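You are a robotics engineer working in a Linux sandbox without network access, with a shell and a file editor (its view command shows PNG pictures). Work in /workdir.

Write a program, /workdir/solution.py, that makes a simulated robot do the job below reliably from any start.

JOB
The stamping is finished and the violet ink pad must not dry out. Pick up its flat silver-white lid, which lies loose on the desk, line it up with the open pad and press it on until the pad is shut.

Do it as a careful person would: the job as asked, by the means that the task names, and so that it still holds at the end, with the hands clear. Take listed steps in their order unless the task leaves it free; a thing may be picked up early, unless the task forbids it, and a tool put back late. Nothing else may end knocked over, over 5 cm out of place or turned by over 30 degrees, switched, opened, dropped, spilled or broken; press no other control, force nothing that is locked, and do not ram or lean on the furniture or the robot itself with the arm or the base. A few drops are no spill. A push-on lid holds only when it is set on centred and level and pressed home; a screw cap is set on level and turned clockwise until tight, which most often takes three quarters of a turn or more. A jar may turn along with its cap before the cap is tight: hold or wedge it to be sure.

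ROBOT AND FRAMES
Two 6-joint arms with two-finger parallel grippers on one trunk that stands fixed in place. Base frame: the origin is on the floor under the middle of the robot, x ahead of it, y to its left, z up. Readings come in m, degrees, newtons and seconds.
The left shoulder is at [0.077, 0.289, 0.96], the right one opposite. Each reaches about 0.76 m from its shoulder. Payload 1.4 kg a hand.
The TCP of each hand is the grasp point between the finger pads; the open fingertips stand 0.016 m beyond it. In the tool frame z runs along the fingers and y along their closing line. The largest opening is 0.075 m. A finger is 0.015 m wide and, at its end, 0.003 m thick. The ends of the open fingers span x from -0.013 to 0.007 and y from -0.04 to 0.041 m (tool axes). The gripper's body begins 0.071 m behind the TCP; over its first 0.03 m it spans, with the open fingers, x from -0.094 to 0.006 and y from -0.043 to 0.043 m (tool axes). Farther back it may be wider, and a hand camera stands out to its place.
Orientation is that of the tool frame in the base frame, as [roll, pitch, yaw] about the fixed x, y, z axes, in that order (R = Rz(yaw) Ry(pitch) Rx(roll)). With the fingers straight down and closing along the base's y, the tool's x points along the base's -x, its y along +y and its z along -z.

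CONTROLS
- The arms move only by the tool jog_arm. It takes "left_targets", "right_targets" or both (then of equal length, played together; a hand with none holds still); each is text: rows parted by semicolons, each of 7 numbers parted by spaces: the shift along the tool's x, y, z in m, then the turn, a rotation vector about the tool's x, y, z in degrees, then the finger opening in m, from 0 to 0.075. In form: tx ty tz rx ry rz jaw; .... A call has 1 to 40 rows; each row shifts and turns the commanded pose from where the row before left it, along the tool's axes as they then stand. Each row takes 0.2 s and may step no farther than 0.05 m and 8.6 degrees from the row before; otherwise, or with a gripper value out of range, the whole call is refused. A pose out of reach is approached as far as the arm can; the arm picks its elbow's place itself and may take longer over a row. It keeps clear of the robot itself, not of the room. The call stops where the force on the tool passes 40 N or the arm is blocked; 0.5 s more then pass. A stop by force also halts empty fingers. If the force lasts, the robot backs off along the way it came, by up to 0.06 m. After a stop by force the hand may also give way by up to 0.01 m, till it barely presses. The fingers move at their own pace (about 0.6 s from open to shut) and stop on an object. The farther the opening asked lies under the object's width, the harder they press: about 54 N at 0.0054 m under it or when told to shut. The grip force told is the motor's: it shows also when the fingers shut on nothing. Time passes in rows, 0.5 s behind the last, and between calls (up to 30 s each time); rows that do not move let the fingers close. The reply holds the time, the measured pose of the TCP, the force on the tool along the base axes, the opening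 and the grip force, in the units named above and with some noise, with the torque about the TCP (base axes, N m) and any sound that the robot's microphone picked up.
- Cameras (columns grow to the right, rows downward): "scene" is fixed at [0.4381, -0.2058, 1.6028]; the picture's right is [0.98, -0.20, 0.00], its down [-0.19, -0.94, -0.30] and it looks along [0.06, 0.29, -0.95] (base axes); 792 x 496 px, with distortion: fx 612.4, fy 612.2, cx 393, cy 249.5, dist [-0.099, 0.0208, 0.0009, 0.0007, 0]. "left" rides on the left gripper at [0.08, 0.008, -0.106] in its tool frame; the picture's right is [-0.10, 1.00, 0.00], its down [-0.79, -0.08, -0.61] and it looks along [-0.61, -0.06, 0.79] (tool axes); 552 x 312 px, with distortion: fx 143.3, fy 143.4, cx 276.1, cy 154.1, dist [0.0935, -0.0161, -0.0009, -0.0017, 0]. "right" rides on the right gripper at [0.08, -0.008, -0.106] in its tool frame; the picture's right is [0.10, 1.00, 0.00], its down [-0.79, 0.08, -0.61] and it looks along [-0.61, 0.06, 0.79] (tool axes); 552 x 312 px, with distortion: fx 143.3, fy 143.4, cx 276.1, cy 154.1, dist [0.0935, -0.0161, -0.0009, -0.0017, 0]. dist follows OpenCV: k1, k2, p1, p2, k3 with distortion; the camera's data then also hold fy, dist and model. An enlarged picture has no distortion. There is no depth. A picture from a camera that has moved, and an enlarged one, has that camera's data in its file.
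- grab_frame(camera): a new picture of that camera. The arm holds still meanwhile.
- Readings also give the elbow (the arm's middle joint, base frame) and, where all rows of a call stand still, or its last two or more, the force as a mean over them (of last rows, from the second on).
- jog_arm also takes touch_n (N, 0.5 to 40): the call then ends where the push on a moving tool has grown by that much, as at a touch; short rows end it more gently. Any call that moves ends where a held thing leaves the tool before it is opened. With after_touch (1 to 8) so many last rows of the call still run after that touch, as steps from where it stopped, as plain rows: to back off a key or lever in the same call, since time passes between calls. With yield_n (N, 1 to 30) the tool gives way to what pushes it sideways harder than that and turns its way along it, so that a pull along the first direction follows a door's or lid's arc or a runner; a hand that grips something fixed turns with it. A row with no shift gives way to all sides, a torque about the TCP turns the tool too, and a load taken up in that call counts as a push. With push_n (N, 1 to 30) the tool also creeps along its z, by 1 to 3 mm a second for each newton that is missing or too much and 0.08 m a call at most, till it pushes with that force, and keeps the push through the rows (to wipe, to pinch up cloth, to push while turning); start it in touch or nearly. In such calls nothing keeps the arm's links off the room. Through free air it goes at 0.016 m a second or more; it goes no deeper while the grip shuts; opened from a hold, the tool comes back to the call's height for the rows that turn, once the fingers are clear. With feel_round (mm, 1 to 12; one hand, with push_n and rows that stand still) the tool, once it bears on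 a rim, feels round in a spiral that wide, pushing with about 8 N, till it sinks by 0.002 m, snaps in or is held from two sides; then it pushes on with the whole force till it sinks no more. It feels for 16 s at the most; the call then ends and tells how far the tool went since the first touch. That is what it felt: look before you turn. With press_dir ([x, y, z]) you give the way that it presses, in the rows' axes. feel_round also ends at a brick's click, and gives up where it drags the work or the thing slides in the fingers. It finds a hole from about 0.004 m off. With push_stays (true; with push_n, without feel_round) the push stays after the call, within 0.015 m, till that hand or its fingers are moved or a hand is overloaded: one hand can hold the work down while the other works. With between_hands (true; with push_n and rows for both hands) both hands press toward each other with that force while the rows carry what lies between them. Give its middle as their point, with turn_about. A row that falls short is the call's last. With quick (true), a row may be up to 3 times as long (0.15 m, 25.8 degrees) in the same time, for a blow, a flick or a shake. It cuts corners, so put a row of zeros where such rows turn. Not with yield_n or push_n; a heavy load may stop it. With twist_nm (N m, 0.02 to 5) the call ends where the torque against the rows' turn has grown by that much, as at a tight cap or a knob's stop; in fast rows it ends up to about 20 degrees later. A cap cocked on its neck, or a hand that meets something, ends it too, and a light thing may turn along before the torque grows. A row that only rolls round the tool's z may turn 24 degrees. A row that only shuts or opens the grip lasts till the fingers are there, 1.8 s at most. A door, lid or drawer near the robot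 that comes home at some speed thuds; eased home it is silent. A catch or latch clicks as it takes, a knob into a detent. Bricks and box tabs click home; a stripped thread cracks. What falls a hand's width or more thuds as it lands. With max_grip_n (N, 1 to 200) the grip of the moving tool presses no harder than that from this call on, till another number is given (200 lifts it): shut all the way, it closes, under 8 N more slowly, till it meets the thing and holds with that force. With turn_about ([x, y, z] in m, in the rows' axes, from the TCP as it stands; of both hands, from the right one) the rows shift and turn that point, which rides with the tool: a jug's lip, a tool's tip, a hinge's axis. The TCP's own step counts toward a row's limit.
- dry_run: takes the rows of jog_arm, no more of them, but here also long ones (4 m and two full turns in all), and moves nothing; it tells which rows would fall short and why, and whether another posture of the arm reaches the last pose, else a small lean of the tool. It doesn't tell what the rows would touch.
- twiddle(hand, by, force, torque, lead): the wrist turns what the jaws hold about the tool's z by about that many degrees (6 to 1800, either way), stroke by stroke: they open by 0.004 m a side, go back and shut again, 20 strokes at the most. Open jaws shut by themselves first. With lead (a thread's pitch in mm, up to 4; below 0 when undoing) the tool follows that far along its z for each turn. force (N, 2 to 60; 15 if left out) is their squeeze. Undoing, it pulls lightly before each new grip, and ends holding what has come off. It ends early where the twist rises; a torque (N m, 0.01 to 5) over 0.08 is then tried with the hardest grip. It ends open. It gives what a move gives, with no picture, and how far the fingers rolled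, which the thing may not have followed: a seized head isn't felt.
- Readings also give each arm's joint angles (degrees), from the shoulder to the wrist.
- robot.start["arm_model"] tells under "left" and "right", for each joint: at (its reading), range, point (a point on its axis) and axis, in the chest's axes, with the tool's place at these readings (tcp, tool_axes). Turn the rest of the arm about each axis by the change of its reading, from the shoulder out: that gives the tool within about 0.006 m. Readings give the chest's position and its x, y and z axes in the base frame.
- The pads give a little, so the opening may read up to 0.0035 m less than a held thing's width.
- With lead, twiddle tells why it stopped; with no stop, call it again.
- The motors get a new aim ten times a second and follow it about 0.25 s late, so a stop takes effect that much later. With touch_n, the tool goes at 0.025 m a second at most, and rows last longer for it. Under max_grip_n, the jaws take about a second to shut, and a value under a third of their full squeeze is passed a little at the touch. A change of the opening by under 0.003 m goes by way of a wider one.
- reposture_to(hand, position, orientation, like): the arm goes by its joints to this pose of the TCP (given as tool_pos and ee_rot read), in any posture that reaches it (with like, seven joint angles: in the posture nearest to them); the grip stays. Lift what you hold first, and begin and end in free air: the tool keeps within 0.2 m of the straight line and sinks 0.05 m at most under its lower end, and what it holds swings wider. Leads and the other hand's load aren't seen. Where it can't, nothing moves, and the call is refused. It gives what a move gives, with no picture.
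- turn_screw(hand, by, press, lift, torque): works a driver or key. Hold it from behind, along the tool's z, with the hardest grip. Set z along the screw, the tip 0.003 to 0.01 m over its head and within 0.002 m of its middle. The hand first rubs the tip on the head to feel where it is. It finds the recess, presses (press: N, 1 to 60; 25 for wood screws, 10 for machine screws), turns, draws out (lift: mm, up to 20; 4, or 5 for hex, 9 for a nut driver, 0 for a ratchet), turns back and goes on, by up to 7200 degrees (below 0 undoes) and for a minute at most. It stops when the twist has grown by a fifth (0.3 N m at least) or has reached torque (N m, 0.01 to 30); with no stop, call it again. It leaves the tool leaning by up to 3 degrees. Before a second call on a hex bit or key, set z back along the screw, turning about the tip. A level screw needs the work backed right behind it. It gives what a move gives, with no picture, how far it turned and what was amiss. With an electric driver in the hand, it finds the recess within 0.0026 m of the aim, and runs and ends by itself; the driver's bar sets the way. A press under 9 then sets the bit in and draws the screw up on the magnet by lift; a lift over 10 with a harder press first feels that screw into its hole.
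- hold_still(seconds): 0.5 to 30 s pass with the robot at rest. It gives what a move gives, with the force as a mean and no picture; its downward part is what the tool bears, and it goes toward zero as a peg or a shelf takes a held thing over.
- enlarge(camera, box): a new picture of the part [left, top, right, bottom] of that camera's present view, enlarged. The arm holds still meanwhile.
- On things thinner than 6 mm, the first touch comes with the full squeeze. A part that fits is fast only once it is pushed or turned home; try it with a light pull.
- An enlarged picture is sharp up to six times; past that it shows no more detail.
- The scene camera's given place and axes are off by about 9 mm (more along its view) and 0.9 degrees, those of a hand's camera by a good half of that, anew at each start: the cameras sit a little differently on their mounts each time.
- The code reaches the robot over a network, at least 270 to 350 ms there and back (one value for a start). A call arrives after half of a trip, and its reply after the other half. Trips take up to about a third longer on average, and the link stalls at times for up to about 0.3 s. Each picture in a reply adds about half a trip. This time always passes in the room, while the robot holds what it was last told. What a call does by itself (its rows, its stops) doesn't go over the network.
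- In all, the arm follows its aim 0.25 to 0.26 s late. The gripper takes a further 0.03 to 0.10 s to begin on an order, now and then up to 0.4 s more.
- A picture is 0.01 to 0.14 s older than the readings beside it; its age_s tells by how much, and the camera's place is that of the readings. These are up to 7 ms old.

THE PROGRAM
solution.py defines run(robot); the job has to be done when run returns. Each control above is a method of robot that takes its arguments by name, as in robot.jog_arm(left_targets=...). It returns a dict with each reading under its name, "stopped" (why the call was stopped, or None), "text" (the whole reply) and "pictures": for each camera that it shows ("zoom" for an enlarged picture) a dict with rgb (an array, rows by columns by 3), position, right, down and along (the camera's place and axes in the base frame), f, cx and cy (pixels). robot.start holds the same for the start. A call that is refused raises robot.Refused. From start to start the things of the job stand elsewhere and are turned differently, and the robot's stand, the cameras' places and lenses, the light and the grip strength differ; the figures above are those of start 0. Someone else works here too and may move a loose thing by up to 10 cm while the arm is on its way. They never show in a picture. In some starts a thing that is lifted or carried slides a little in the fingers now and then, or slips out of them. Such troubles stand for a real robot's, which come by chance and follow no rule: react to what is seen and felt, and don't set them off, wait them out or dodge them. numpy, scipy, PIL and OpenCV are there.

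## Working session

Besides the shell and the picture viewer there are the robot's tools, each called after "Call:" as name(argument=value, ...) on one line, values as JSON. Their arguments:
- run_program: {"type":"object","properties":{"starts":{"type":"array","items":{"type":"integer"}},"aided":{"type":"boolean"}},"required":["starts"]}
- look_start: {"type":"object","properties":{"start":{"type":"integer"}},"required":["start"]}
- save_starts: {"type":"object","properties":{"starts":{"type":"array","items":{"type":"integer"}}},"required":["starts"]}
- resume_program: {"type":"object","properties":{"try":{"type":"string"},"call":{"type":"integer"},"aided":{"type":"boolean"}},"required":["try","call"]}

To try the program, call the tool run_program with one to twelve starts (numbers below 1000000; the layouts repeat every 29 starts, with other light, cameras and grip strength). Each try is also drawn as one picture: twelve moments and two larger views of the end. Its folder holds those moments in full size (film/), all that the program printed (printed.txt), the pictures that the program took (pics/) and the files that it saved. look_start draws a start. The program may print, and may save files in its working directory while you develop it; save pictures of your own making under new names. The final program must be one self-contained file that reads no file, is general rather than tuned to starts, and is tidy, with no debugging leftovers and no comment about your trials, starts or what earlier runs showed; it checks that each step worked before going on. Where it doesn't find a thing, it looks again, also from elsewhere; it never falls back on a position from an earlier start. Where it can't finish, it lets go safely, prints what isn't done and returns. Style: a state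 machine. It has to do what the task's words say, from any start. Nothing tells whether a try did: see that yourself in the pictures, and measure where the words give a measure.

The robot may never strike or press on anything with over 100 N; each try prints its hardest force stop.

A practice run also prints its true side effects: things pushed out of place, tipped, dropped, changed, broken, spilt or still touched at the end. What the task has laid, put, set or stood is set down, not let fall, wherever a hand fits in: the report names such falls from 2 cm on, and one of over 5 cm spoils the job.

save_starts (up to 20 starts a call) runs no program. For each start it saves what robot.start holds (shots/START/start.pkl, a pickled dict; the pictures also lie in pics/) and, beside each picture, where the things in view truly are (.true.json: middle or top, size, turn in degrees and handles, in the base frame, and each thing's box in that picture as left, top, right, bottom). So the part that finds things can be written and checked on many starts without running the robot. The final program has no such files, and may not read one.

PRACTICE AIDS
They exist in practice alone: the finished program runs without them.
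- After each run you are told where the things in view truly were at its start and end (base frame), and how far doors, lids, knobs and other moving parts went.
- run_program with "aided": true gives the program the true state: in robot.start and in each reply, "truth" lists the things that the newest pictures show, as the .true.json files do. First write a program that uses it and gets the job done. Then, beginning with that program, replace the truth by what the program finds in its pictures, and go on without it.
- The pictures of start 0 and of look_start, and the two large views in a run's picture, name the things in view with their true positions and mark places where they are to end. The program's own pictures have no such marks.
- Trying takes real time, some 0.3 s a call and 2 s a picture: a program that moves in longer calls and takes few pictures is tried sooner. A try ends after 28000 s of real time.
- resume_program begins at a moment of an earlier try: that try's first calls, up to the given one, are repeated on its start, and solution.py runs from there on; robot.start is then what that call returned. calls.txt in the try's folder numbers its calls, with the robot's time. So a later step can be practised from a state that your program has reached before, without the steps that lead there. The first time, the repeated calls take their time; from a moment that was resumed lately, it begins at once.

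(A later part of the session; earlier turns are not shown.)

```bash
cd /workdir && ls && cat src/a_geometry.py src/b_shapes.py
```

```text
build.py
bundle.py
calib.py
core.py
devlib.py
dv.py
kin.py
mine
mont.py
ortho.py
pics
probe.py
runs
shots
solution.py
src
start0
summ.py
t1.py
t10.py
t11.py
t12.py
t13.py
t14.py
t2.py
t3.py
t4.py
t5.py
t6.py
t7.py
t8.py
t9.py
tile.py
"""Shut the violet ink pad: pick up its lid, line it up by camera, set it on and press it home.

The scene camera finds both parts roughly. All fine work is steered by the working hand's own
camera, which measures fingers, lid and pad against each other, so that the errors of the arm's
readings drop out. Lengths are in m and angles in radians unless a name says otherwise.
"""
from collections import namedtuple

import cv2
import numpy as np
from scipy.spatial.transform import Rotation

MM = 1e-3
DEG = np.pi / 180


# ---------------------------------------------------------------- poses (4 x 4 matrices)

def pose(rotation=np.eye(3), position=(0, 0, 0)):
    matrix = np.eye(4)
    matrix[:3, :3], matrix[:3, 3] = rotation, position
    return matrix


def turn(vector):
    return Rotation.from_rotvec(vector).as_matrix()


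def shift(x=0.0, y=0.0, z=0.0):
    return pose(position=(x, y, z))


def level(position, heading):
    return pose(turn([0, 0, heading]), position)


def inverse(matrix):
    return pose(matrix[:3, :3].T, -matrix[:3, :3].T @ matrix[:3, 3])


def apply(matrix, points):
    return np.asarray(points) @ matrix[:3, :3].T + matrix[:3, 3]


def step(vector):
    """The pose of a shift and a rotation vector, given as six numbers."""
    return pose(turn(vector[3:]), vector[:3])


def offset(first, second):
    """The six numbers that lead from one pose to another, in the axes of the first."""
    between = inverse(first) @ second
    return np.r_[between[:3, 3], Rotation.from_matrix(between[:3, :3]).as_rotvec()]


def heading_of(matrix):
    return np.arctan2(matrix[1, 0], matrix[0, 0])


def unit(vectors):
    return vectors / np.linalg.norm(vectors, axis=-1, keepdims=True)


def wrap(angle):
    return (angle + np.pi) % (2 * np.pi) - np.pi


HALF_TURN = level((0, 0, 0), np.pi)


def facing(matrix, direction):
    """A part's pose or the same turned by half, whichever has its x along the direction."""
    return matrix if matrix[:3, 0] @ direction >= 0 else matrix @ HALF_TURN


# ---------------------------------------------------------------- shapes
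# A part's frame has x along its length and z up, and lies on its underside: for the lid under
# the middle of its plate, for the pad under the middle of its tray, which is off the base's.

Box = namedtuple("Box", "middle half radius")
CORNERS = np.array([(x, y, z) for x in (-1, 1) for y in (-1, 1) for z in (-1, 1)])


def box(length, width, bottom, top, radius=0.0, x=0.0, y=0.0):
    """A box with rounded edges, given in mm."""
    return Box(np.array([x, y, (bottom + top) / 2]) * MM,
               np.array([length, width, top - bottom]) / 2 * MM, radius * MM)


class Part:
    """A rigid thing made of boxes, and the colour by which its top is known."""

    def __init__(self, name, boxes, colour):
        self.name, self.boxes, self.colour = name, boxes, colour

    def hulls(self):
        return [b.middle + CORNERS * b.half for b in self.boxes]

    def edges(self, eye):
        """Points on the edges that show from the eye, the edges' directions and weights."""
        found = [self._edge(b, axis, np.roll([0, first, second], axis), eye)
                 for b in self.boxes for axis in range(3) for first in (-1, 1) for second in (-1, 1)]
        return [np.concatenate(column) for column in zip(*found)]

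    def _edge(self, own, axis, side, eye):
        along = np.eye(3)[axis]
        reach = own.half[axis] - own.radius - 0.8 * MM
        count = int(np.clip(reach / MM, 0, 24)) if axis < 2 else int(max(reach, 0) / (0.6 * MM))
        points = own.middle + side * (own.half - own.radius) + np.outer(np.linspace(-reach, reach, count), along)
        faces = ((eye - points) * side > 0).sum(axis=1)
        grazing = np.cross(along, eye - points)
        grazing *= np.sign(grazing @ side)[:, None]
        points = points + own.radius * unit(np.where((faces == 2)[:, None], side, grazing))
        shown = faces == 1 if axis == 2 else faces > 0
        for other in self.boxes:
            if other is not own:
                half = other.half - 0.3 * other.radius + 0.02 * MM
                hits = (other.middle + np.array([-half, half]) - points[:, None]) / (eye - points)[:, None]
                enter, leave = hits.min(axis=1).max(axis=1), hits.max(axis=1).min(axis=1)
                shown &= (enter > leave) | (leave < 0)
        weights = np.where((faces == 2) & (own.radius > 0), 0.4, 1.0)
        return points[shown], np.tile(along, (shown.sum(), 1)), weights[shown]


def paleness(rgb):
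    return np.log(rgb.min(axis=-1) + 12)


def violetness(rgb):
    return np.log((rgb[..., 2] + 12) / (rgb[..., 1] + 12))


TOP = 12 * MM
LID = Part("lid", [box(95.1, 60.0, 11.8, 12.0), box(94.4, 59.4, 4.5, 11.8),
                   box(2.0, 54.0, 0.2, 11.6, x=48.5, y=1.0), box(2.0, 54.0, 0.2, 11.6, x=-48.5, y=1.0)], paleness)
PAD = Part("pad", [box(95.0, 64.0, 0.0, 7.6, 2.1, y=2.0), box(84.8, 53.4, 6.6, 10.6, 0.8, y=-0.45),
                   box(82.3, 50.0, 9.6, 12.3, 0.6, y=-0.45)], violetness)


class Fingers:
    """Both fingers at an opening, in the tool frame, by the outline that the hand camera sees."""

    OUTLINE = np.array([(-28.7, 0, -15), (-4.4, 0, 16), (7, 0, 16), (7, 2.6, 16), (7, 7.45, -10), (7, 13.9, -25)]) * MM

    def __init__(self, opening):
        self.outlines = [(self.OUTLINE + [0, opening / 2, 0]) * [1, side, 1] for side in (-1, 1)]

    def hulls(self):
        return [hull for a, b, c, d, e, f in self.outlines
                for hull in (np.array([a, b, c, d, e]), np.array([a, e, e + 3.5 * (f - e), b + 2.5 * (a - b)]))]

    def edges(self, eye):
        points, directions = [], []
        for outline in self.outlines:
            for first, second in zip(outline[:4], outline[1:5]):
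                count = int(np.clip(np.linalg.norm(second - first) / (0.6 * MM), 5, 20))
                points.append(first + np.outer(np.linspace(0.12, 0.88, count), second - first))
                directions.append(np.tile(unit(second - first), (count, 1)))
        points = np.concatenate(points)
        return points, np.concatenate(directions), np.ones(len(points))
```

```bash
cd /workdir && cat src/c_vision.py src/d_kinematics.py
```

```text
# ---------------------------------------------------------------- vision

Fit = namedtuple("Fit", "pose support count")


def spread(sideways, height, tilt, yaw):
    """The covariance of a part's pose, in its own axes."""
    return np.diag(np.square([sideways, sideways, height, tilt, tilt, yaw]))


class Picture:
    """A picture with its camera's pose in the base frame. It finds parts by their colour and edges."""

    def __init__(self, data, correction=np.eye(4)):
        axes = Rotation.from_matrix(np.c_[data["right"], data["down"], data["along"]]).as_matrix()
        self.pose = pose(axes, data["position"]) @ correction
        self.focal = np.array([data["f"], data.get("fy", data["f"])])
        self.centre = np.array([data["cx"], data["cy"]])
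        self.distortion = data.get("dist")
        self.rgb = cv2.GaussianBlur(np.asarray(data["rgb"], np.float32), (0, 0), 0.8)
        self.free = np.ones(self.rgb.shape[:2], np.float32)

    def project(self, points):
        local = apply(inverse(self.pose), points)
        flat = np.clip(local[..., :2] / np.maximum(local[..., 2:], MM), -2, 2)
        if self.distortion is not None:
            k1, k2, p1, p2 = self.distortion[:4]
            radius = np.square(flat).sum(axis=-1, keepdims=True)
            flat = (flat * (1 + k1 * radius + k2 * radius ** 2 + 2 * (flat @ [p2, p1])[..., None])
                    + radius * np.array([p2, p1]))
        return self.centre + self.focal * flat

    @staticmethod
    def sample(image, pixels):
        grid = pixels.astype(np.float32).reshape(len(pixels), -1, 2)
        values = cv2.remap(image, grid, None, cv2.INTER_LINEAR, borderMode=cv2.BORDER_CONSTANT)
        return values.reshape(pixels.shape[:-1] + image.shape[2:])

    def cover(self, shape, place, margin):
        """Leave what the shape hides, and a margin in pixels, out of all later searches."""
        for hull in shape.hulls():
            outline = cv2.convexHull(np.round(self.project(apply(place, hull))).astype(np.int32))
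            cv2.fillConvexPoly(self.free, outline, 0.0)
            cv2.polylines(self.free, [outline], True, 0.0, 2 * margin + 1)

    def candidates(self, part, plane, reach, count=3):
        """Poses on a plane, within reach of its origin, where a patch of the part's size and colour lies."""
        cell = 2 * MM
        ticks = np.arange(-reach, reach, cell)
        pixels = self.project(apply(plane, np.stack(np.meshgrid(ticks, ticks, [TOP], indexing="ij"), -1)[:, :, 0]))
        seen = self.sample(self.free, pixels)
        colour = part.colour(self.sample(self.rgb, pixels)) * seen
        x, y = np.meshgrid(*2 * [np.arange(-34, 35) * cell], indexing="ij")
        headings = np.arange(-90, 90, 6) * DEG
        scores = []
        for heading in headings:
            u, v = x * np.cos(heading) + y * np.sin(heading), y * np.cos(heading) - x * np.sin(heading)
            lengthwise, crosswise = abs(u) < 43 * MM, abs(v) < 26 * MM
            zones = [lengthwise & crosswise]
            zones += [crosswise & (abs(s * u - 54 * MM) < 5 * MM) for s in (-1, 1)]
            zones += [lengthwise & (abs(s * v - 37 * MM) < 5 * MM) for s in (-1, 1)]
            kernels = [(zone / zone.sum()).astype(np.float32) for zone in zones]
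            shares = np.array([cv2.filter2D(seen, -1, k, borderType=cv2.BORDER_CONSTANT) for k in kernels])
            means = np.array([cv2.filter2D(colour, -1, k, borderType=cv2.BORDER_CONSTANT) for k in kernels])
            means /= np.maximum(shares, 0.01)
            contrast = np.where(shares[1:] > 0.2, means[0] - means[1:], 0.1)
            scores.append((shares[0] > 0.4) * (np.tanh(contrast / 0.6).mean(axis=0) + 0.5 * contrast.min(axis=0)))
        best, which = np.max(scores, axis=0), np.argmax(scores, axis=0)
        found = []
        while len(found) < count and best.max() > 0.25:
            i, j = np.unravel_index(best.argmax(), best.shape)
            found.append(plane @ level((ticks[i], ticks[j], 0), headings[which[i, j]]))
            best[np.hypot(*np.meshgrid(ticks - ticks[i], ticks - ticks[j], indexing="ij")) < 0.04] = 0
        return found

    def fit(self, shape, guesses, covariance):
        """The pose near one of the guesses at which the shape's edges match the picture's best."""
        responses = self._responses()
        fits = [self._refine(shape, start, guess, covariance)
                for guess in guesses for start in self._search(shape, guess, covariance, responses)]
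        return max(fits, key=lambda fit: fit[0])[1]

    def _edges(self, shape, place):
        """The shape's edge points: own coordinates, pixels, normals, weights, and motion along the normals."""
        points, directions, weights = shape.edges(apply(inverse(place), self.pose[:3, 3]))
        pixels = self.project(apply(place, points))
        tangents = unit(self.project(apply(place, points + 0.1 * MM * directions)) - pixels)
        normals = tangents[:, ::-1] * [-1, 1]
        moved = np.array([self.project(apply(place @ step(1e-5 * axis), points)) for axis in np.eye(6)])
        return points, pixels, normals, weights, ((moved - pixels) * normals).sum(axis=-1).T / 1e-5

    def _responses(self):
        """How surely an edge lies at each pixel, for eight directions of its normal."""
        smooth = cv2.GaussianBlur(self.rgb, (0, 0), 1.0)
        across, down = (cv2.Sobel(smooth, -1, dx, 1 - dx) / 8 for dx in (1, 0))
        brightness = cv2.blur(smooth.mean(axis=2), (7, 7)) + 25
        slopes = [np.linalg.norm(across * np.cos(a) + down * np.sin(a), axis=2) / brightness
                  for a in np.arange(8) * np.pi / 8]
        steepest = np.max(slopes, axis=0) + 1e-6
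        return [((s / steepest) ** 6 * s ** 2 / (s ** 2 + 0.04 ** 2) * self.free).astype(np.float32) for s in slopes]

    def _search(self, shape, guess, covariance, responses, count=4):
        """A few good starting poses, from a random search that narrows down step by step."""
        points, _, normals, weights, motion = (column[::2] for column in self._edges(shape, guess))
        sectors = np.round(np.arctan2(normals[:, 1], normals[:, 0]) / (np.pi / 8)).astype(int) % 8
        prior, stiffness = np.linalg.inv(covariance), motion.T @ motion / len(motion)
        random = np.random.default_rng(0)
        tries = random.multivariate_normal(np.zeros(6), covariance, 5000)
        tries[0] = 0
        for blur in (8, 4, 2):
            moved = points @ turn(tries[:, 3:]).transpose(0, 2, 1) + tries[:, None, :3]
            pixels = self.project(apply(guess, moved))
            scores = -0.002 * np.einsum("ni,ij,nj->n", tries, prior, tries)
            for sector in np.unique(sectors):
                wide = cv2.dilate(responses[sector], np.ones((blur + 1, blur + 1), np.uint8))
                wide = cv2.GaussianBlur(wide, (0, 0), blur / 2) + 0.3 * (1 - self.free)
                chosen = sectors == sector
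                scores += self.sample(wide, pixels[:, chosen]) @ weights[chosen] / weights.sum()
            leaders = tries[np.argsort(-scores)[:100]]
            jitter = np.linalg.inv(stiffness / (0.35 * blur) ** 2 + 2 * prior)
            tries = np.r_[leaders, np.repeat(leaders, 30, axis=0) + random.multivariate_normal(np.zeros(6), jitter, 3000)]
        starts = []
        for leader in leaders:
            if len(starts) < count and all((leader - s) @ stiffness @ (leader - s) > 4 for s in starts):
                starts.append(leader)
        return [guess @ step(s) for s in starts]

    def _nearest_edges(self, pixels, normals, reach):
        """For each point the distance along its normal to the likeliest edge, its sureness, and whether it shows."""
        distances = np.arange(-2 * reach - 1, 2 * reach + 1.01, 0.25)
        grid = (pixels[:, None, None] + distances[:, None, None] * normals[:, None, None]
                + np.arange(-4, 5)[:, None] * (normals[:, ::-1] * [1, -1])[:, None, None])
        shown = self.sample(self.free, grid).min(axis=(1, 2)) > 0.99
        profiles = self.sample(self.rgb, grid).mean(axis=2)
        slopes = np.linalg.norm(profiles[:, 6:] - profiles[:, :-6], axis=2) / 1.5
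        slopes /= profiles.mean(axis=(1, 2))[:, None] + 25
        sure = slopes ** 2 / (slopes ** 2 + 0.04 ** 2)
        peaks = (slopes[:, 1:-1] >= slopes[:, :-2]) & (slopes[:, 1:-1] > slopes[:, 2:])
        sure, distances = sure[:, 1:-1] * peaks, distances[4:-4]
        best = (sure * np.exp(-0.5 * (distances / reach) ** 2)).argmax(axis=1)
        return distances[best], sure[np.arange(len(best)), best] * shown, shown

    def _refine(self, shape, place, guess, covariance):
        """Pull the shape's edges onto the picture's. Gives a score and the fit."""
        prior = np.linalg.inv(covariance)
        for reach in (3.0, 2.0, 1.5, 1.0):
            _, pixels, normals, weights, motion = self._edges(shape, place)
            distances, sure, shown = self._nearest_edges(pixels, normals, reach)
            strayed, change = offset(guess, place), np.zeros(6)
            for _ in range(6):
                misses = distances - motion @ change
                trust = 0.3 * weights * sure / (1 + (misses / (0.6 * reach)) ** 2) ** 2
                change = np.linalg.solve((motion.T * trust) @ motion + prior,
                                         (motion.T * trust) @ distances - prior @ strayed)
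            place = place @ step(change)
        matched = weights @ (sure * np.exp(-0.5 * (misses / 0.9) ** 2))
        total = weights @ shown
        strayed = offset(guess, place)
        return (matched - 0.3 * total - 0.3 * strayed @ prior @ strayed,
                Fit(place, matched / max(total, 1.0), total))


def take_picture(robot, camera, lens, points=None, border=0, correction=np.eye(4)):
    """A new picture, enlarged round the points as they show in the lens, an earlier picture of that camera."""
    if points is None:
        return Picture(robot.grab_frame(camera=camera)["pictures"][camera], correction)
    pixels, size = lens.project(points), np.array(lens.free.shape[::-1])
    low = np.clip(pixels.min(axis=0) - border, 0, size - 40)
    high = np.clip(pixels.max(axis=0) + border, low + 40, size)
    reply = robot.enlarge(camera=camera, box=[int(value) for value in (*low, *high)])
    return Picture(reply["pictures"]["zoom"], correction)


# ---------------------------------------------------------------- kinematics

JOINTS = [0, 1, 3, 4, 5, 6]


def rotation_about(point, axis, angle):
    rotation = turn(axis * angle)
    return pose(rotation, point - rotation @ point)


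class Linkage:
    """One arm's joints: a turntable, three parallel hinges, and a wrist whose last two axes cross."""

    def __init__(self, start, side):
        model = start["arm_model"][side]
        chest = pose(np.transpose(start["chest axes"]), start["chest position"])
        self.limits = np.radians(model["range"])[JOINTS]
        self.zero = np.radians(model["at"])[JOINTS]
        self.points = apply(chest, np.array(model["point"])[JOINTS])
        self.axes = unit(np.array(model["axis"])[JOINTS] @ chest[:3, :3].T)
        tool = chest @ pose(np.transpose(model["tool_axes"]), model["tcp"])
        self.tool = pose(Rotation.from_matrix(tool[:3, :3]).as_matrix(), tool[:3, 3])
        square = np.radians([0, 0, 90, 0, 90, 0])
        self.points, self.axes, self.tool = self.chain(square)
        self.zero = square
        self.wrist = self.points[5] + self.axes[5] * ((self.points[4] - self.points[5]) @ self.axes[5])

    def chain(self, angles):
        """The joints' points and axes and the tool's pose at these angles."""
        moved, points, axes = np.eye(4), [], []
        for point, axis, change in zip(self.points, self.axes, angles - self.zero):
            points.append(apply(moved, point))
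            axes.append(moved[:3, :3] @ axis)
            moved = moved @ rotation_about(point, axis, change)
        return np.array(points), np.array(axes), moved @ self.tool

    def pose_at(self, angles):
        return self.chain(angles)[2]

    def angles_for(self, tool):
        """The elbow-up joint angles for a tool pose, and their least room to a limit (below 0: out of reach)."""
        moved = tool @ inverse(self.tool)
        wrist = apply(moved, self.wrist) - self.points[0]
        bearing = np.arctan2(wrist[1], wrist[0])
        pitch, yaw, roll = Rotation.from_matrix(turn([0, 0, -bearing]) @ moved[:3, :3]).as_euler("YZX")
        shoulder, elbow, hinge, cross = (complex(p[2], p[0]) for p in np.r_[self.points[1:4], [self.wrist]] - self.points[0])
        upper, fore = elbow - shoulder, hinge - elbow
        span = complex(wrist[2], np.hypot(wrist[0], wrist[1])) - (cross - hinge) * np.exp(1j * pitch) - shoulder
        cosine = (abs(span) ** 2 - abs(upper) ** 2 - abs(fore) ** 2) / (2 * abs(upper) * abs(fore))
        bend = np.arccos(np.clip(cosine, -1, 1))
        second = bend - np.angle(fore / upper)
        first = np.angle(span / (upper + fore * np.exp(1j * second)))
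        signs = np.sign(self.axes[range(6), [2, 1, 1, 1, 2, 0]])
        angles = self.zero + signs * np.array([bearing, first, second, wrap(pitch - first - second), yaw, roll])
        straightness = bend if cosine < 1 else 1 - cosine
        return angles, min((angles - self.limits[:, 0]).min(), (self.limits[:, 1] - angles).min(), straightness - 12 * DEG)
```

```bash
cd /workdir && cat src/e_arm.py devlib.py probe.py build.py dv.py tile.py
```

```text
# ---------------------------------------------------------------- arm

WIDE = 0.075
TIP = shift(7 * MM, 0, 16 * MM)
STIFFNESS = np.array([80, 80, 80, 10, 10, 10])    # of the joints, in N m per radian


def leaning(tilt, along=0.0, height=0.0):
    """The tool's pose with its fingers leaning toward x and their lowest corner at this place."""
    return pose(turn([0, np.pi - tilt, 0]), (along, 0, height)) @ inverse(TIP)


class Bumped(Exception):
    """A move through what should be free air was stopped."""


class Arm:
    """An arm with its hand and camera. It keeps track of the aim, which the soft joints trail."""

    def __init__(self, robot, side):
        self.robot, self.side = robot, side
        self.linkage = Linkage(robot.start, side)
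        self._read(robot.start)
        self.aim, self.opening, self.trail = self.tool, WIDE, np.zeros(6)
        self.lens = Picture(robot.start["pictures"][side])
        self.mount, self.correction = inverse(self.tool) @ self.lens.pose, np.eye(4)

    def _read(self, reply):
        rotation = Rotation.from_euler("xyz", reply[self.side + "_ee_rot"], degrees=True)
        self.tool = pose(rotation.as_matrix(), reply[self.side + "_tool_pos"])
        self.gap, self.squeeze = reply[self.side + "_finger_gap"], reply[self.side + "_grip_force"]
        self.force = np.array(reply[self.side + "_force"])

    def angles(self, tool):
        return self.linkage.angles_for(tool)[0]

    def room(self, tool):
        return self.linkage.angles_for(tool)[1]

    def follow(self, aims, **options):
        """Lead the aim through these poses, a row each. Gives the last reply."""
        for first in range(0, len(aims), 40):
            path = [self.aim] + aims[first:first + 40]
            rows = [np.r_[offset(a, b) / [1, 1, 1, DEG, DEG, DEG], self.opening] for a, b in zip(path, path[1:])]
            text = ";".join(" ".join(f"{value:.6f}" for value in row) for row in rows)
            reply = self.robot.jog_arm(**{self.side + "_targets": text}, **options)
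            self._read(reply)
            self.aim = self.tool if reply["stopped"] else path[-1]
            if reply["stopped"]:
                break
        return reply

    def move(self, *targets, pace=0.025):
        """Go through the targets on straight lines, by at most pace a row."""
        aims = [self.aim]
        for target in targets:
            start, way = aims[-1], offset(aims[-1], target)
            count = int(max(np.linalg.norm(way[:3]) / pace, np.linalg.norm(way[3:]) / (6 * DEG))) + 1
            aims += [start @ step(way * (i + 1) / count) for i in range(count)]
        self._freely(aims[1:])

    def swing(self, target):
        """Go to the target by turning all joints evenly."""
        start, end = self.angles(self.aim), self.angles(target)
        for count in range(1, 200):
            aims = [self.linkage.pose_at(angles) for angles in np.linspace(start, end, count + 1)]
            ways = np.array([offset(a, b) for a, b in zip(aims, aims[1:])])
            if np.linalg.norm(ways[:, :3], axis=1).max() < 0.03 and np.linalg.norm(ways[:, 3:], axis=1).max() < 6 * DEG:
                break
        self.move(*aims[1:], pace=0.04)

    def _freely(self, aims):
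        stopped = self.follow(aims)["stopped"]
        if stopped:
            raise Bumped(stopped)

    def settle(self, target):
        """Come down on the target with the slack of all joints taken up the same way, and learn how far they trail."""
        angles = self.angles(target)
        above = self.angles(shift(z=0.024) @ target) + self.trail
        aside = above + np.array([1.2, 0, 0, 0, 1.5, 1.2]) * DEG
        way = [above, aside, aside, above, *np.linspace(above, angles + self.trail, 6)[1:]]
        self.move(*map(self.linkage.pose_at, way))
        self.trail = np.clip(self.trail + 0.6 * (angles - self.angles(self.tool)), -2 * DEG, 2 * DEG)

    def pushing(self, tool, force):
        """The aim at which the soft joints, held up at this pose, push with just this force at the fingertips."""
        angles = self.angles(tool)
        points, axes, _ = self.linkage.chain(angles)
        return self.linkage.pose_at(angles + np.cross(axes, (tool @ TIP)[:3, 3] - points) @ force / STIFFNESS)

    def set_fingers(self, opening, **options):
        self.opening = opening
        self.follow([self.aim] * 3, **options)

    def look(self, points=None, border=12):
        """A picture from the hand's camera, enlarged round the points if some are given."""
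        self.lens.pose = self.tool @ self.mount @ self.correction
        picture = take_picture(self.robot, self.side, self.lens, points, border, self.correction)
        self.tool = picture.pose @ inverse(self.mount @ self.correction)
        return picture

    def calibrate(self):
        """Find from the fingers' outline where the camera truly sits. Tells whether they were made out."""
        fingers = Fingers(self.gap)
        picture = self.look(apply(self.tool, np.concatenate(fingers.outlines)), 20)
        fit = picture.fit(fingers, [self.tool], spread(5 * MM, 5 * MM, 0.5 * DEG, 0.5 * DEG))
        if fit.support > 0.6:
            self.correction = inverse(fit.pose @ self.mount) @ picture.pose
        return fit.support > 0.6


import pickle,time,sys
np.set_printoptions(precision=3,suppress=True,linewidth=170)
def six(T): return np.r_[T[:3,3]*1e3,Rotation.from_matrix(T[:3,:3]).as_euler('xyz',degrees=True)].round(1)
def sixd(v): return np.r_[v[:3]*1e3,np.degrees(v[3:])].round(1)
def draw(pic,items,s=2,txt='',flip=True):
    im=(255*np.clip(pic.rgb[:,:,::-1]/max(150,np.percentile(pic.rgb,99)),0,1)**0.5).astype(np.uint8)
    im[cv2.morphologyEx(pic.free,cv2.MORPH_GRADIENT,np.ones((2,2)))>0]=(0,160,0)
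    im=cv2.resize(im,None,fx=s,fy=s,interpolation=cv2.INTER_CUBIC)
    for sh,T,*col in items:
        for u in pic._edges(sh,T)[1]:
            if abs(u).max()<3000: cv2.circle(im,tuple(np.round((u*s+(s-1)/2)*16).astype(int).tolist()),18,col[0] if col else (0,0,255),-1,cv2.LINE_AA,4)
    if flip: im=im[::-1,::-1].copy()
    cv2.putText(im,txt,(5,30),0,1,(0,255,255),2)
    return im
def truth(r,n):
    t=[t for t in r['truth'] if t['name']==n][0]; return level(np.r_[t['centre'][:2],0.76],np.radians(t['yaw']+90))
COUNT=[0]
def shot(pic,items,txt):
    COUNT[0]+=1;cv2.imwrite('d%03d.jpg'%COUNT[0],draw(pic,items,txt='%d %s'%(COUNT[0],txt)));return COUNT[0]
LOG=[]
_follow=Arm.follow
def _logged(self,aims,**options):
    before=self.aim
    r=_follow(self,aims,**options)
    LOG.append(dict(side=self.side,before=before,aims=aims,opening=self.opening,options=options,tool=self.tool,reply={a:b for a,b in r.items() if a!='pictures'},shot=COUNT[0]))
    if r['stopped'] or 'ound' in r['text'] or 'click' in r['text']: print('  TEXT',' | '.join(l for l in r['text'].split('\n') if not l.startswith(('left_','right_','chest'))))
    return r
Arm.follow=_logged
def savelog(robot): pickle.dump(({a:b for a,b in robot.start.items() if a!='pictures'},LOG),open('log.pkl','wb'))
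def corners(part,T): return apply(T,np.concatenate(part.hulls()))
def tr(r): return [(t['name'][:3],t['centre'],t['yaw'],t['tilt']) for t in r.get('truth',[]) if 'violet' in t['name']]
class X:
    def __init__(s,robot):
        s.robot=robot;A=s.A=Arm(robot,'left');B=Arm(robot,'right')
        B.swing(level([0.19,-0.28,0.98],5*DEG)@leaning(0))
        r=robot.grab_frame(camera='scene');lid=truth(r,'lid of the violet ink pad');pad=truth(r,'violet ink pad')
        tilt=s.tilt=30*DEG;grip=leaning(tilt,-0.005,0.007)
        A.swing(shift(z=0.06)@lid@grip);print(A.calibrate(),six(A.correction))
        prior=spread(0.012,0.008,3*DEG,3*DEG)
        for h in (0.06,0.025,0.025,0,0,0,0,0,0):
            A.settle(lid@shift(z=h)@grip)
            p=A.look(corners(LID,lid));p.cover(Fingers(A.gap),A.tool,5);f=p.fit(LID,[lid],prior);lid=f.pose;prior=spread(0.003,0.003,DEG,DEG)
            e=offset(shift(z=h)@grip@TIP,inverse(lid)@A.tool@TIP);e=np.r_[grip[:3,:3]@e[:3],grip[:3,:3]@e[3:]]
            print(shot(p,[(LID,lid)],'reach'),h,round(f.support,2),six(lid),sixd(e))
            if h==0 and abs(e[2])<1*MM: break
        A.set_fingers(0,max_grip_n=30);print(A.gap,A.squeeze,A.force)
        s.held=inverse(A.tool)@lid;s.pad=None
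        s.see('gripped')
        A.move(shift(z=0.035)@A.aim);s.see('lifted')
        r=robot.grab_frame(camera='left');pad=truth(r,'violet ink pad');s.pad=pad
        s.sign=facing(np.eye(4),pad[:3,:3].T@[1,0,0])
        A.move(s.goal(0,0.07,0.03)); s.see('beside',spread(0.012,0.008,3*DEG,3*DEG))
        r=robot.grab_frame(camera='left');pad2=truth(r,'violet ink pad')
        if np.linalg.norm(pad2-pad)>0.01:
            s.pad=pad2;A.move(s.goal(0,0.07,0.03)); s.see('beside',spread(0.012,0.008,3*DEG,3*DEG))
        A.settle(s.goal(0,0.03,0.025));s.see('near',spread(0.003,0.003,DEG,DEG))
    def goal(s,x,y,z,pitch=0): return s.pad@s.sign@pose(turn([0,-pitch,0]),(x,y,z))@inverse(s.held)
    def see(s,txt,prior=spread(0.002,0.002,0.4*DEG,0.7*DEG)):
        A=s.A;pts=corners(LID,A.tool@s.held)
        if s.pad is not None: pts=np.r_[pts,corners(PAD,s.pad)]
        p=A.look(pts,8);p.cover(Fingers(A.gap),A.tool,5)
        f=p.fit(LID,[A.tool@s.held],spread(0.002,0.002,2*DEG,DEG));s.held=inverse(A.tool)@f.pose;items=[(LID,f.pose)]
        o=['held',six(inverse(s.held)@TIP),round(f.support,2)]
        if s.pad is not None:
            p.cover(LID,f.pose,2);g=p.fit(PAD,[s.pad],prior);s.pad=g.pose;items.append((PAD,g.pose,(0,255,255)))
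            s.err=offset(s.pad@s.sign,f.pose);o+=['pad',six(s.pad),round(g.support,2),int(g.count),'ERR',sixd(s.err)]
        n=shot(p,items,txt)
        if txt!='quiet': print(n,txt,*o,A.force)
def run(robot):
    s=X(robot);A=s.A
    for i in range(2): A.settle(s.goal(0,0,0.013));s.see('hover')
    down=-s.pad[:3,2]
    for x,y in [(0,0),(1,0),(-1,0),(2,0),(-2,0),(3,0),(-3,0),(.5,0),(-.5,0),(0,1),(0,-1),(0,2),(0,-2),(0,3),(0,-3),(0,4),(0,-4),(0,0),(0,0)]:
        A.settle(s.goal(x*MM,y*MM,0.011));s.see('quiet');e0=s.err
        A.follow([shift(*down*d)@A.aim for d in (0.002,0.004,0.006)]);s.see('quiet');e1=s.err
        A.follow([shift(*down*d)@A.aim for d in (0.002,0.004,0.006)]);s.see('quiet');e2=s.err
        print(COUNT[0],(x,y),sixd(e0),sixd(e1),sixd(e2),A.force[2],six(inverse(s.held)@TIP)[[2,4]],six(s.pad)[[0,1,5]])
        A.move(shift(z=0.018)@A.aim)
    for i in range(10):
        A.settle(s.goal(0,0,0.011));s.see('quiet')
        if abs(s.err[:2]).max()>0.7*MM: continue
        A.follow([shift(*down*d)@A.aim for d in np.arange(1,7)*0.002]);s.see('seat')
        if s.err[2]<5.3*MM:break
        A.move(shift(z=0.018)@A.aim)
    A.move(shift(z=0.003)@A.aim);A.set_fingers(0.07);s.see('open');lid=A.tool@s.held
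    A.move(shift(z=0.05)@A.aim,pace=0.01)
    def view(txt):
        p=A.look(corners(LID,lid),14);p.cover(Fingers(A.gap),A.tool,5);f=p.fit(LID,[lid],spread(0.003,0.003,DEG,DEG))
        r=robot.grab_frame(camera='left')
        print(shot(p,[(LID,f.pose)],txt),txt,six(f.pose),round(f.support,2),'tip',six(inverse(f.pose)@A.tool@TIP),A.force,tr(r),[t['foot_top_z'] for t in r['truth'] if t['name'].startswith('lid of the v')]);return f.pose
    lid=view('after');A.set_fingers(0.0)
    for i in range(2): A.settle(lid@leaning(s.tilt,0,0.017));lid=view('over')
    A.follow([shift(*down*d)@A.aim for d in (0.002,0.004,0.006)]);lid=view('touch')
    for F in range(3,40,3):
        r=A.follow([A.pushing(A.tool,down*f) for f in (F-2,F-1,F,F,F)]);lid=view('press %d lag %d'%(F,1e3*np.linalg.norm(A.aim[:3,3]-A.tool[:3,3])))
        if r['stopped']:break
    else: A.follow([A.pushing(A.tool,down*f) for f in range(F,-1,-2)])
    A.move(shift(z=0.06)@A.tool,pace=0.01);A.set_fingers(WIDE);lid=view('end')
    for i in range(3): A.settle(lid@leaning(s.tilt,0,0.007));lid=view('regrip')
    A.set_fingers(0);A.move(shift(z=0.025)@A.aim,pace=0.005);print(tr(robot.grab_frame(camera='left')))
    savelog(robot)
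import glob,sys
src=''.join(open(f).read() for f in sorted(glob.glob('src/*.py')))
open('core.py','w').write(src)
extra=''.join(open(f).read() for f in sys.argv[1:])
open('solution.py','w').write(src+extra)
import json,pickle,glob,time,os,sys
from core import *
from tile import tile
np.set_printoptions(precision=3,suppress=True,linewidth=170)
def load(f):
    f=f[:-4] if f.endswith('.png') else f
    p=json.load(open(f+'.json'));p['rgb']=cv2.imread(f+'.png')[:,:,::-1];return p
def draw(pic,items,s=2,txt='',flip=True):
    im=(255*np.clip(pic.rgb[:,:,::-1]/max(150,np.percentile(pic.rgb,99)),0,1)**0.5).astype(np.uint8)
    im[cv2.morphologyEx(pic.free,cv2.MORPH_GRADIENT,np.ones((2,2)))>0]=(0,160,0)
    im=cv2.resize(im,None,fx=s,fy=s,interpolation=cv2.INTER_CUBIC)
    for sh,T,*col in items:
        for u in pic._edges(sh,T)[1]:
            if abs(u).max()<3000: cv2.circle(im,tuple(np.round((u*s+(s-1)/2)*16).astype(int).tolist()),18,col[0] if col else (0,0,255),-1,cv2.LINE_AA,4)
    if flip: im=im[::-1,::-1].copy()
    cv2.putText(im,txt,(5,30),0,1,(0,255,255),2)
    return im
def six(T): return np.r_[T[:3,3]*1e3,Rotation.from_matrix(T[:3,:3]).as_euler('xyz',degrees=True)].round(2)
def sixd(v): return np.r_[v[:3]*1e3,np.degrees(v[3:])].round(2)
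def plot(x,y,title,w=260,h=200):
    im=np.full((h,w,3),255,'u1');x=np.array(x);y=np.array(y)
    lo=np.array([x.min(),y.min()]);hi=np.array([x.max(),y.max()]);P=((np.c_[x,y]-lo)/(hi-lo+1e-9)*[w-30,-(h-50)]+[15,h-20]).astype(np.int32)
    cv2.polylines(im,[P],False,(200,150,100),1,cv2.LINE_AA)
    for u in P: cv2.circle(im,tuple(u.tolist()),2,(0,0,200),-1)
    cv2.putText(im,title,(3,12),0,0.42,(0,0,0));cv2.putText(im,'x %.2f..%.2f y %.2f..%.2f'%(lo[0],hi[0],lo[1],hi[1]),(3,h-4),0,0.42,(0,0,0));return im
import sys,cv2,numpy as np,os
def tile(files,out,cols=2,w=780):
    ims=[]
    for f in files:
        im=cv2.imread(f) if isinstance(f,str) else f
        h=int(w*0.63); s=min(w/im.shape[1],h/im.shape[0])
        im=cv2.resize(im,None,fx=s,fy=s,interpolation=cv2.INTER_AREA if s<1 else cv2.INTER_CUBIC)
        c=np.zeros((h,w,3),np.uint8); c[:im.shape[0],:im.shape[1]]=im[:h,:w]
        if isinstance(f,str): cv2.putText(c,f.replace('runs/','').replace('pics/','')[:-4],(5,18),0,0.55,(0,255,255),1)
        ims.append(c)
    while len(ims)%cols: ims.append(ims[0]*0)
    cv2.imwrite(out,np.vstack([np.hstack(ims[i:i+cols]) for i in range(0,len(ims),cols)]))
if __name__=='__main__': tile(sys.argv[4:],sys.argv[1],int(sys.argv[2]),int(sys.argv[3]))
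```

```bash
cd /workdir && ls runs runs/011* | head -60; ls mine | tail -30; cat runs/011*/*8/printed.txt 2>/dev/null | tail -30
```

```text
runs:
003_start0
004_start3
005_start3
006_start26
006_start39
006_start8
007_start39
007_start8
008_start39
008_start8
009_start39
009_start8
010_start39
010_start8
011_start39
011_start8

runs/011_start39:
calls.txt
d001.jpg
d002.jpg
d003.jpg
d004.jpg
d005.jpg
d006.jpg
d007.jpg
d008.jpg
d009.jpg
d010.jpg
d011.jpg
d012.jpg
d013.jpg
d014.jpg
d015.jpg
d016.jpg
d017.jpg
d018.jpg
d019.jpg
d020.jpg
d021.jpg
d022.jpg
d023.jpg
d024.jpg
d025.jpg
d026.jpg
d027.jpg
d028.jpg
d029.jpg
d030.jpg
d031.jpg
d032.jpg
d033.jpg
d034.jpg
d035.jpg
d036.jpg
d037.jpg
d038.jpg
d039.jpg
d040.jpg
a.png
b.png
fits.pkl
m1.png
m2.png
m3.png
```

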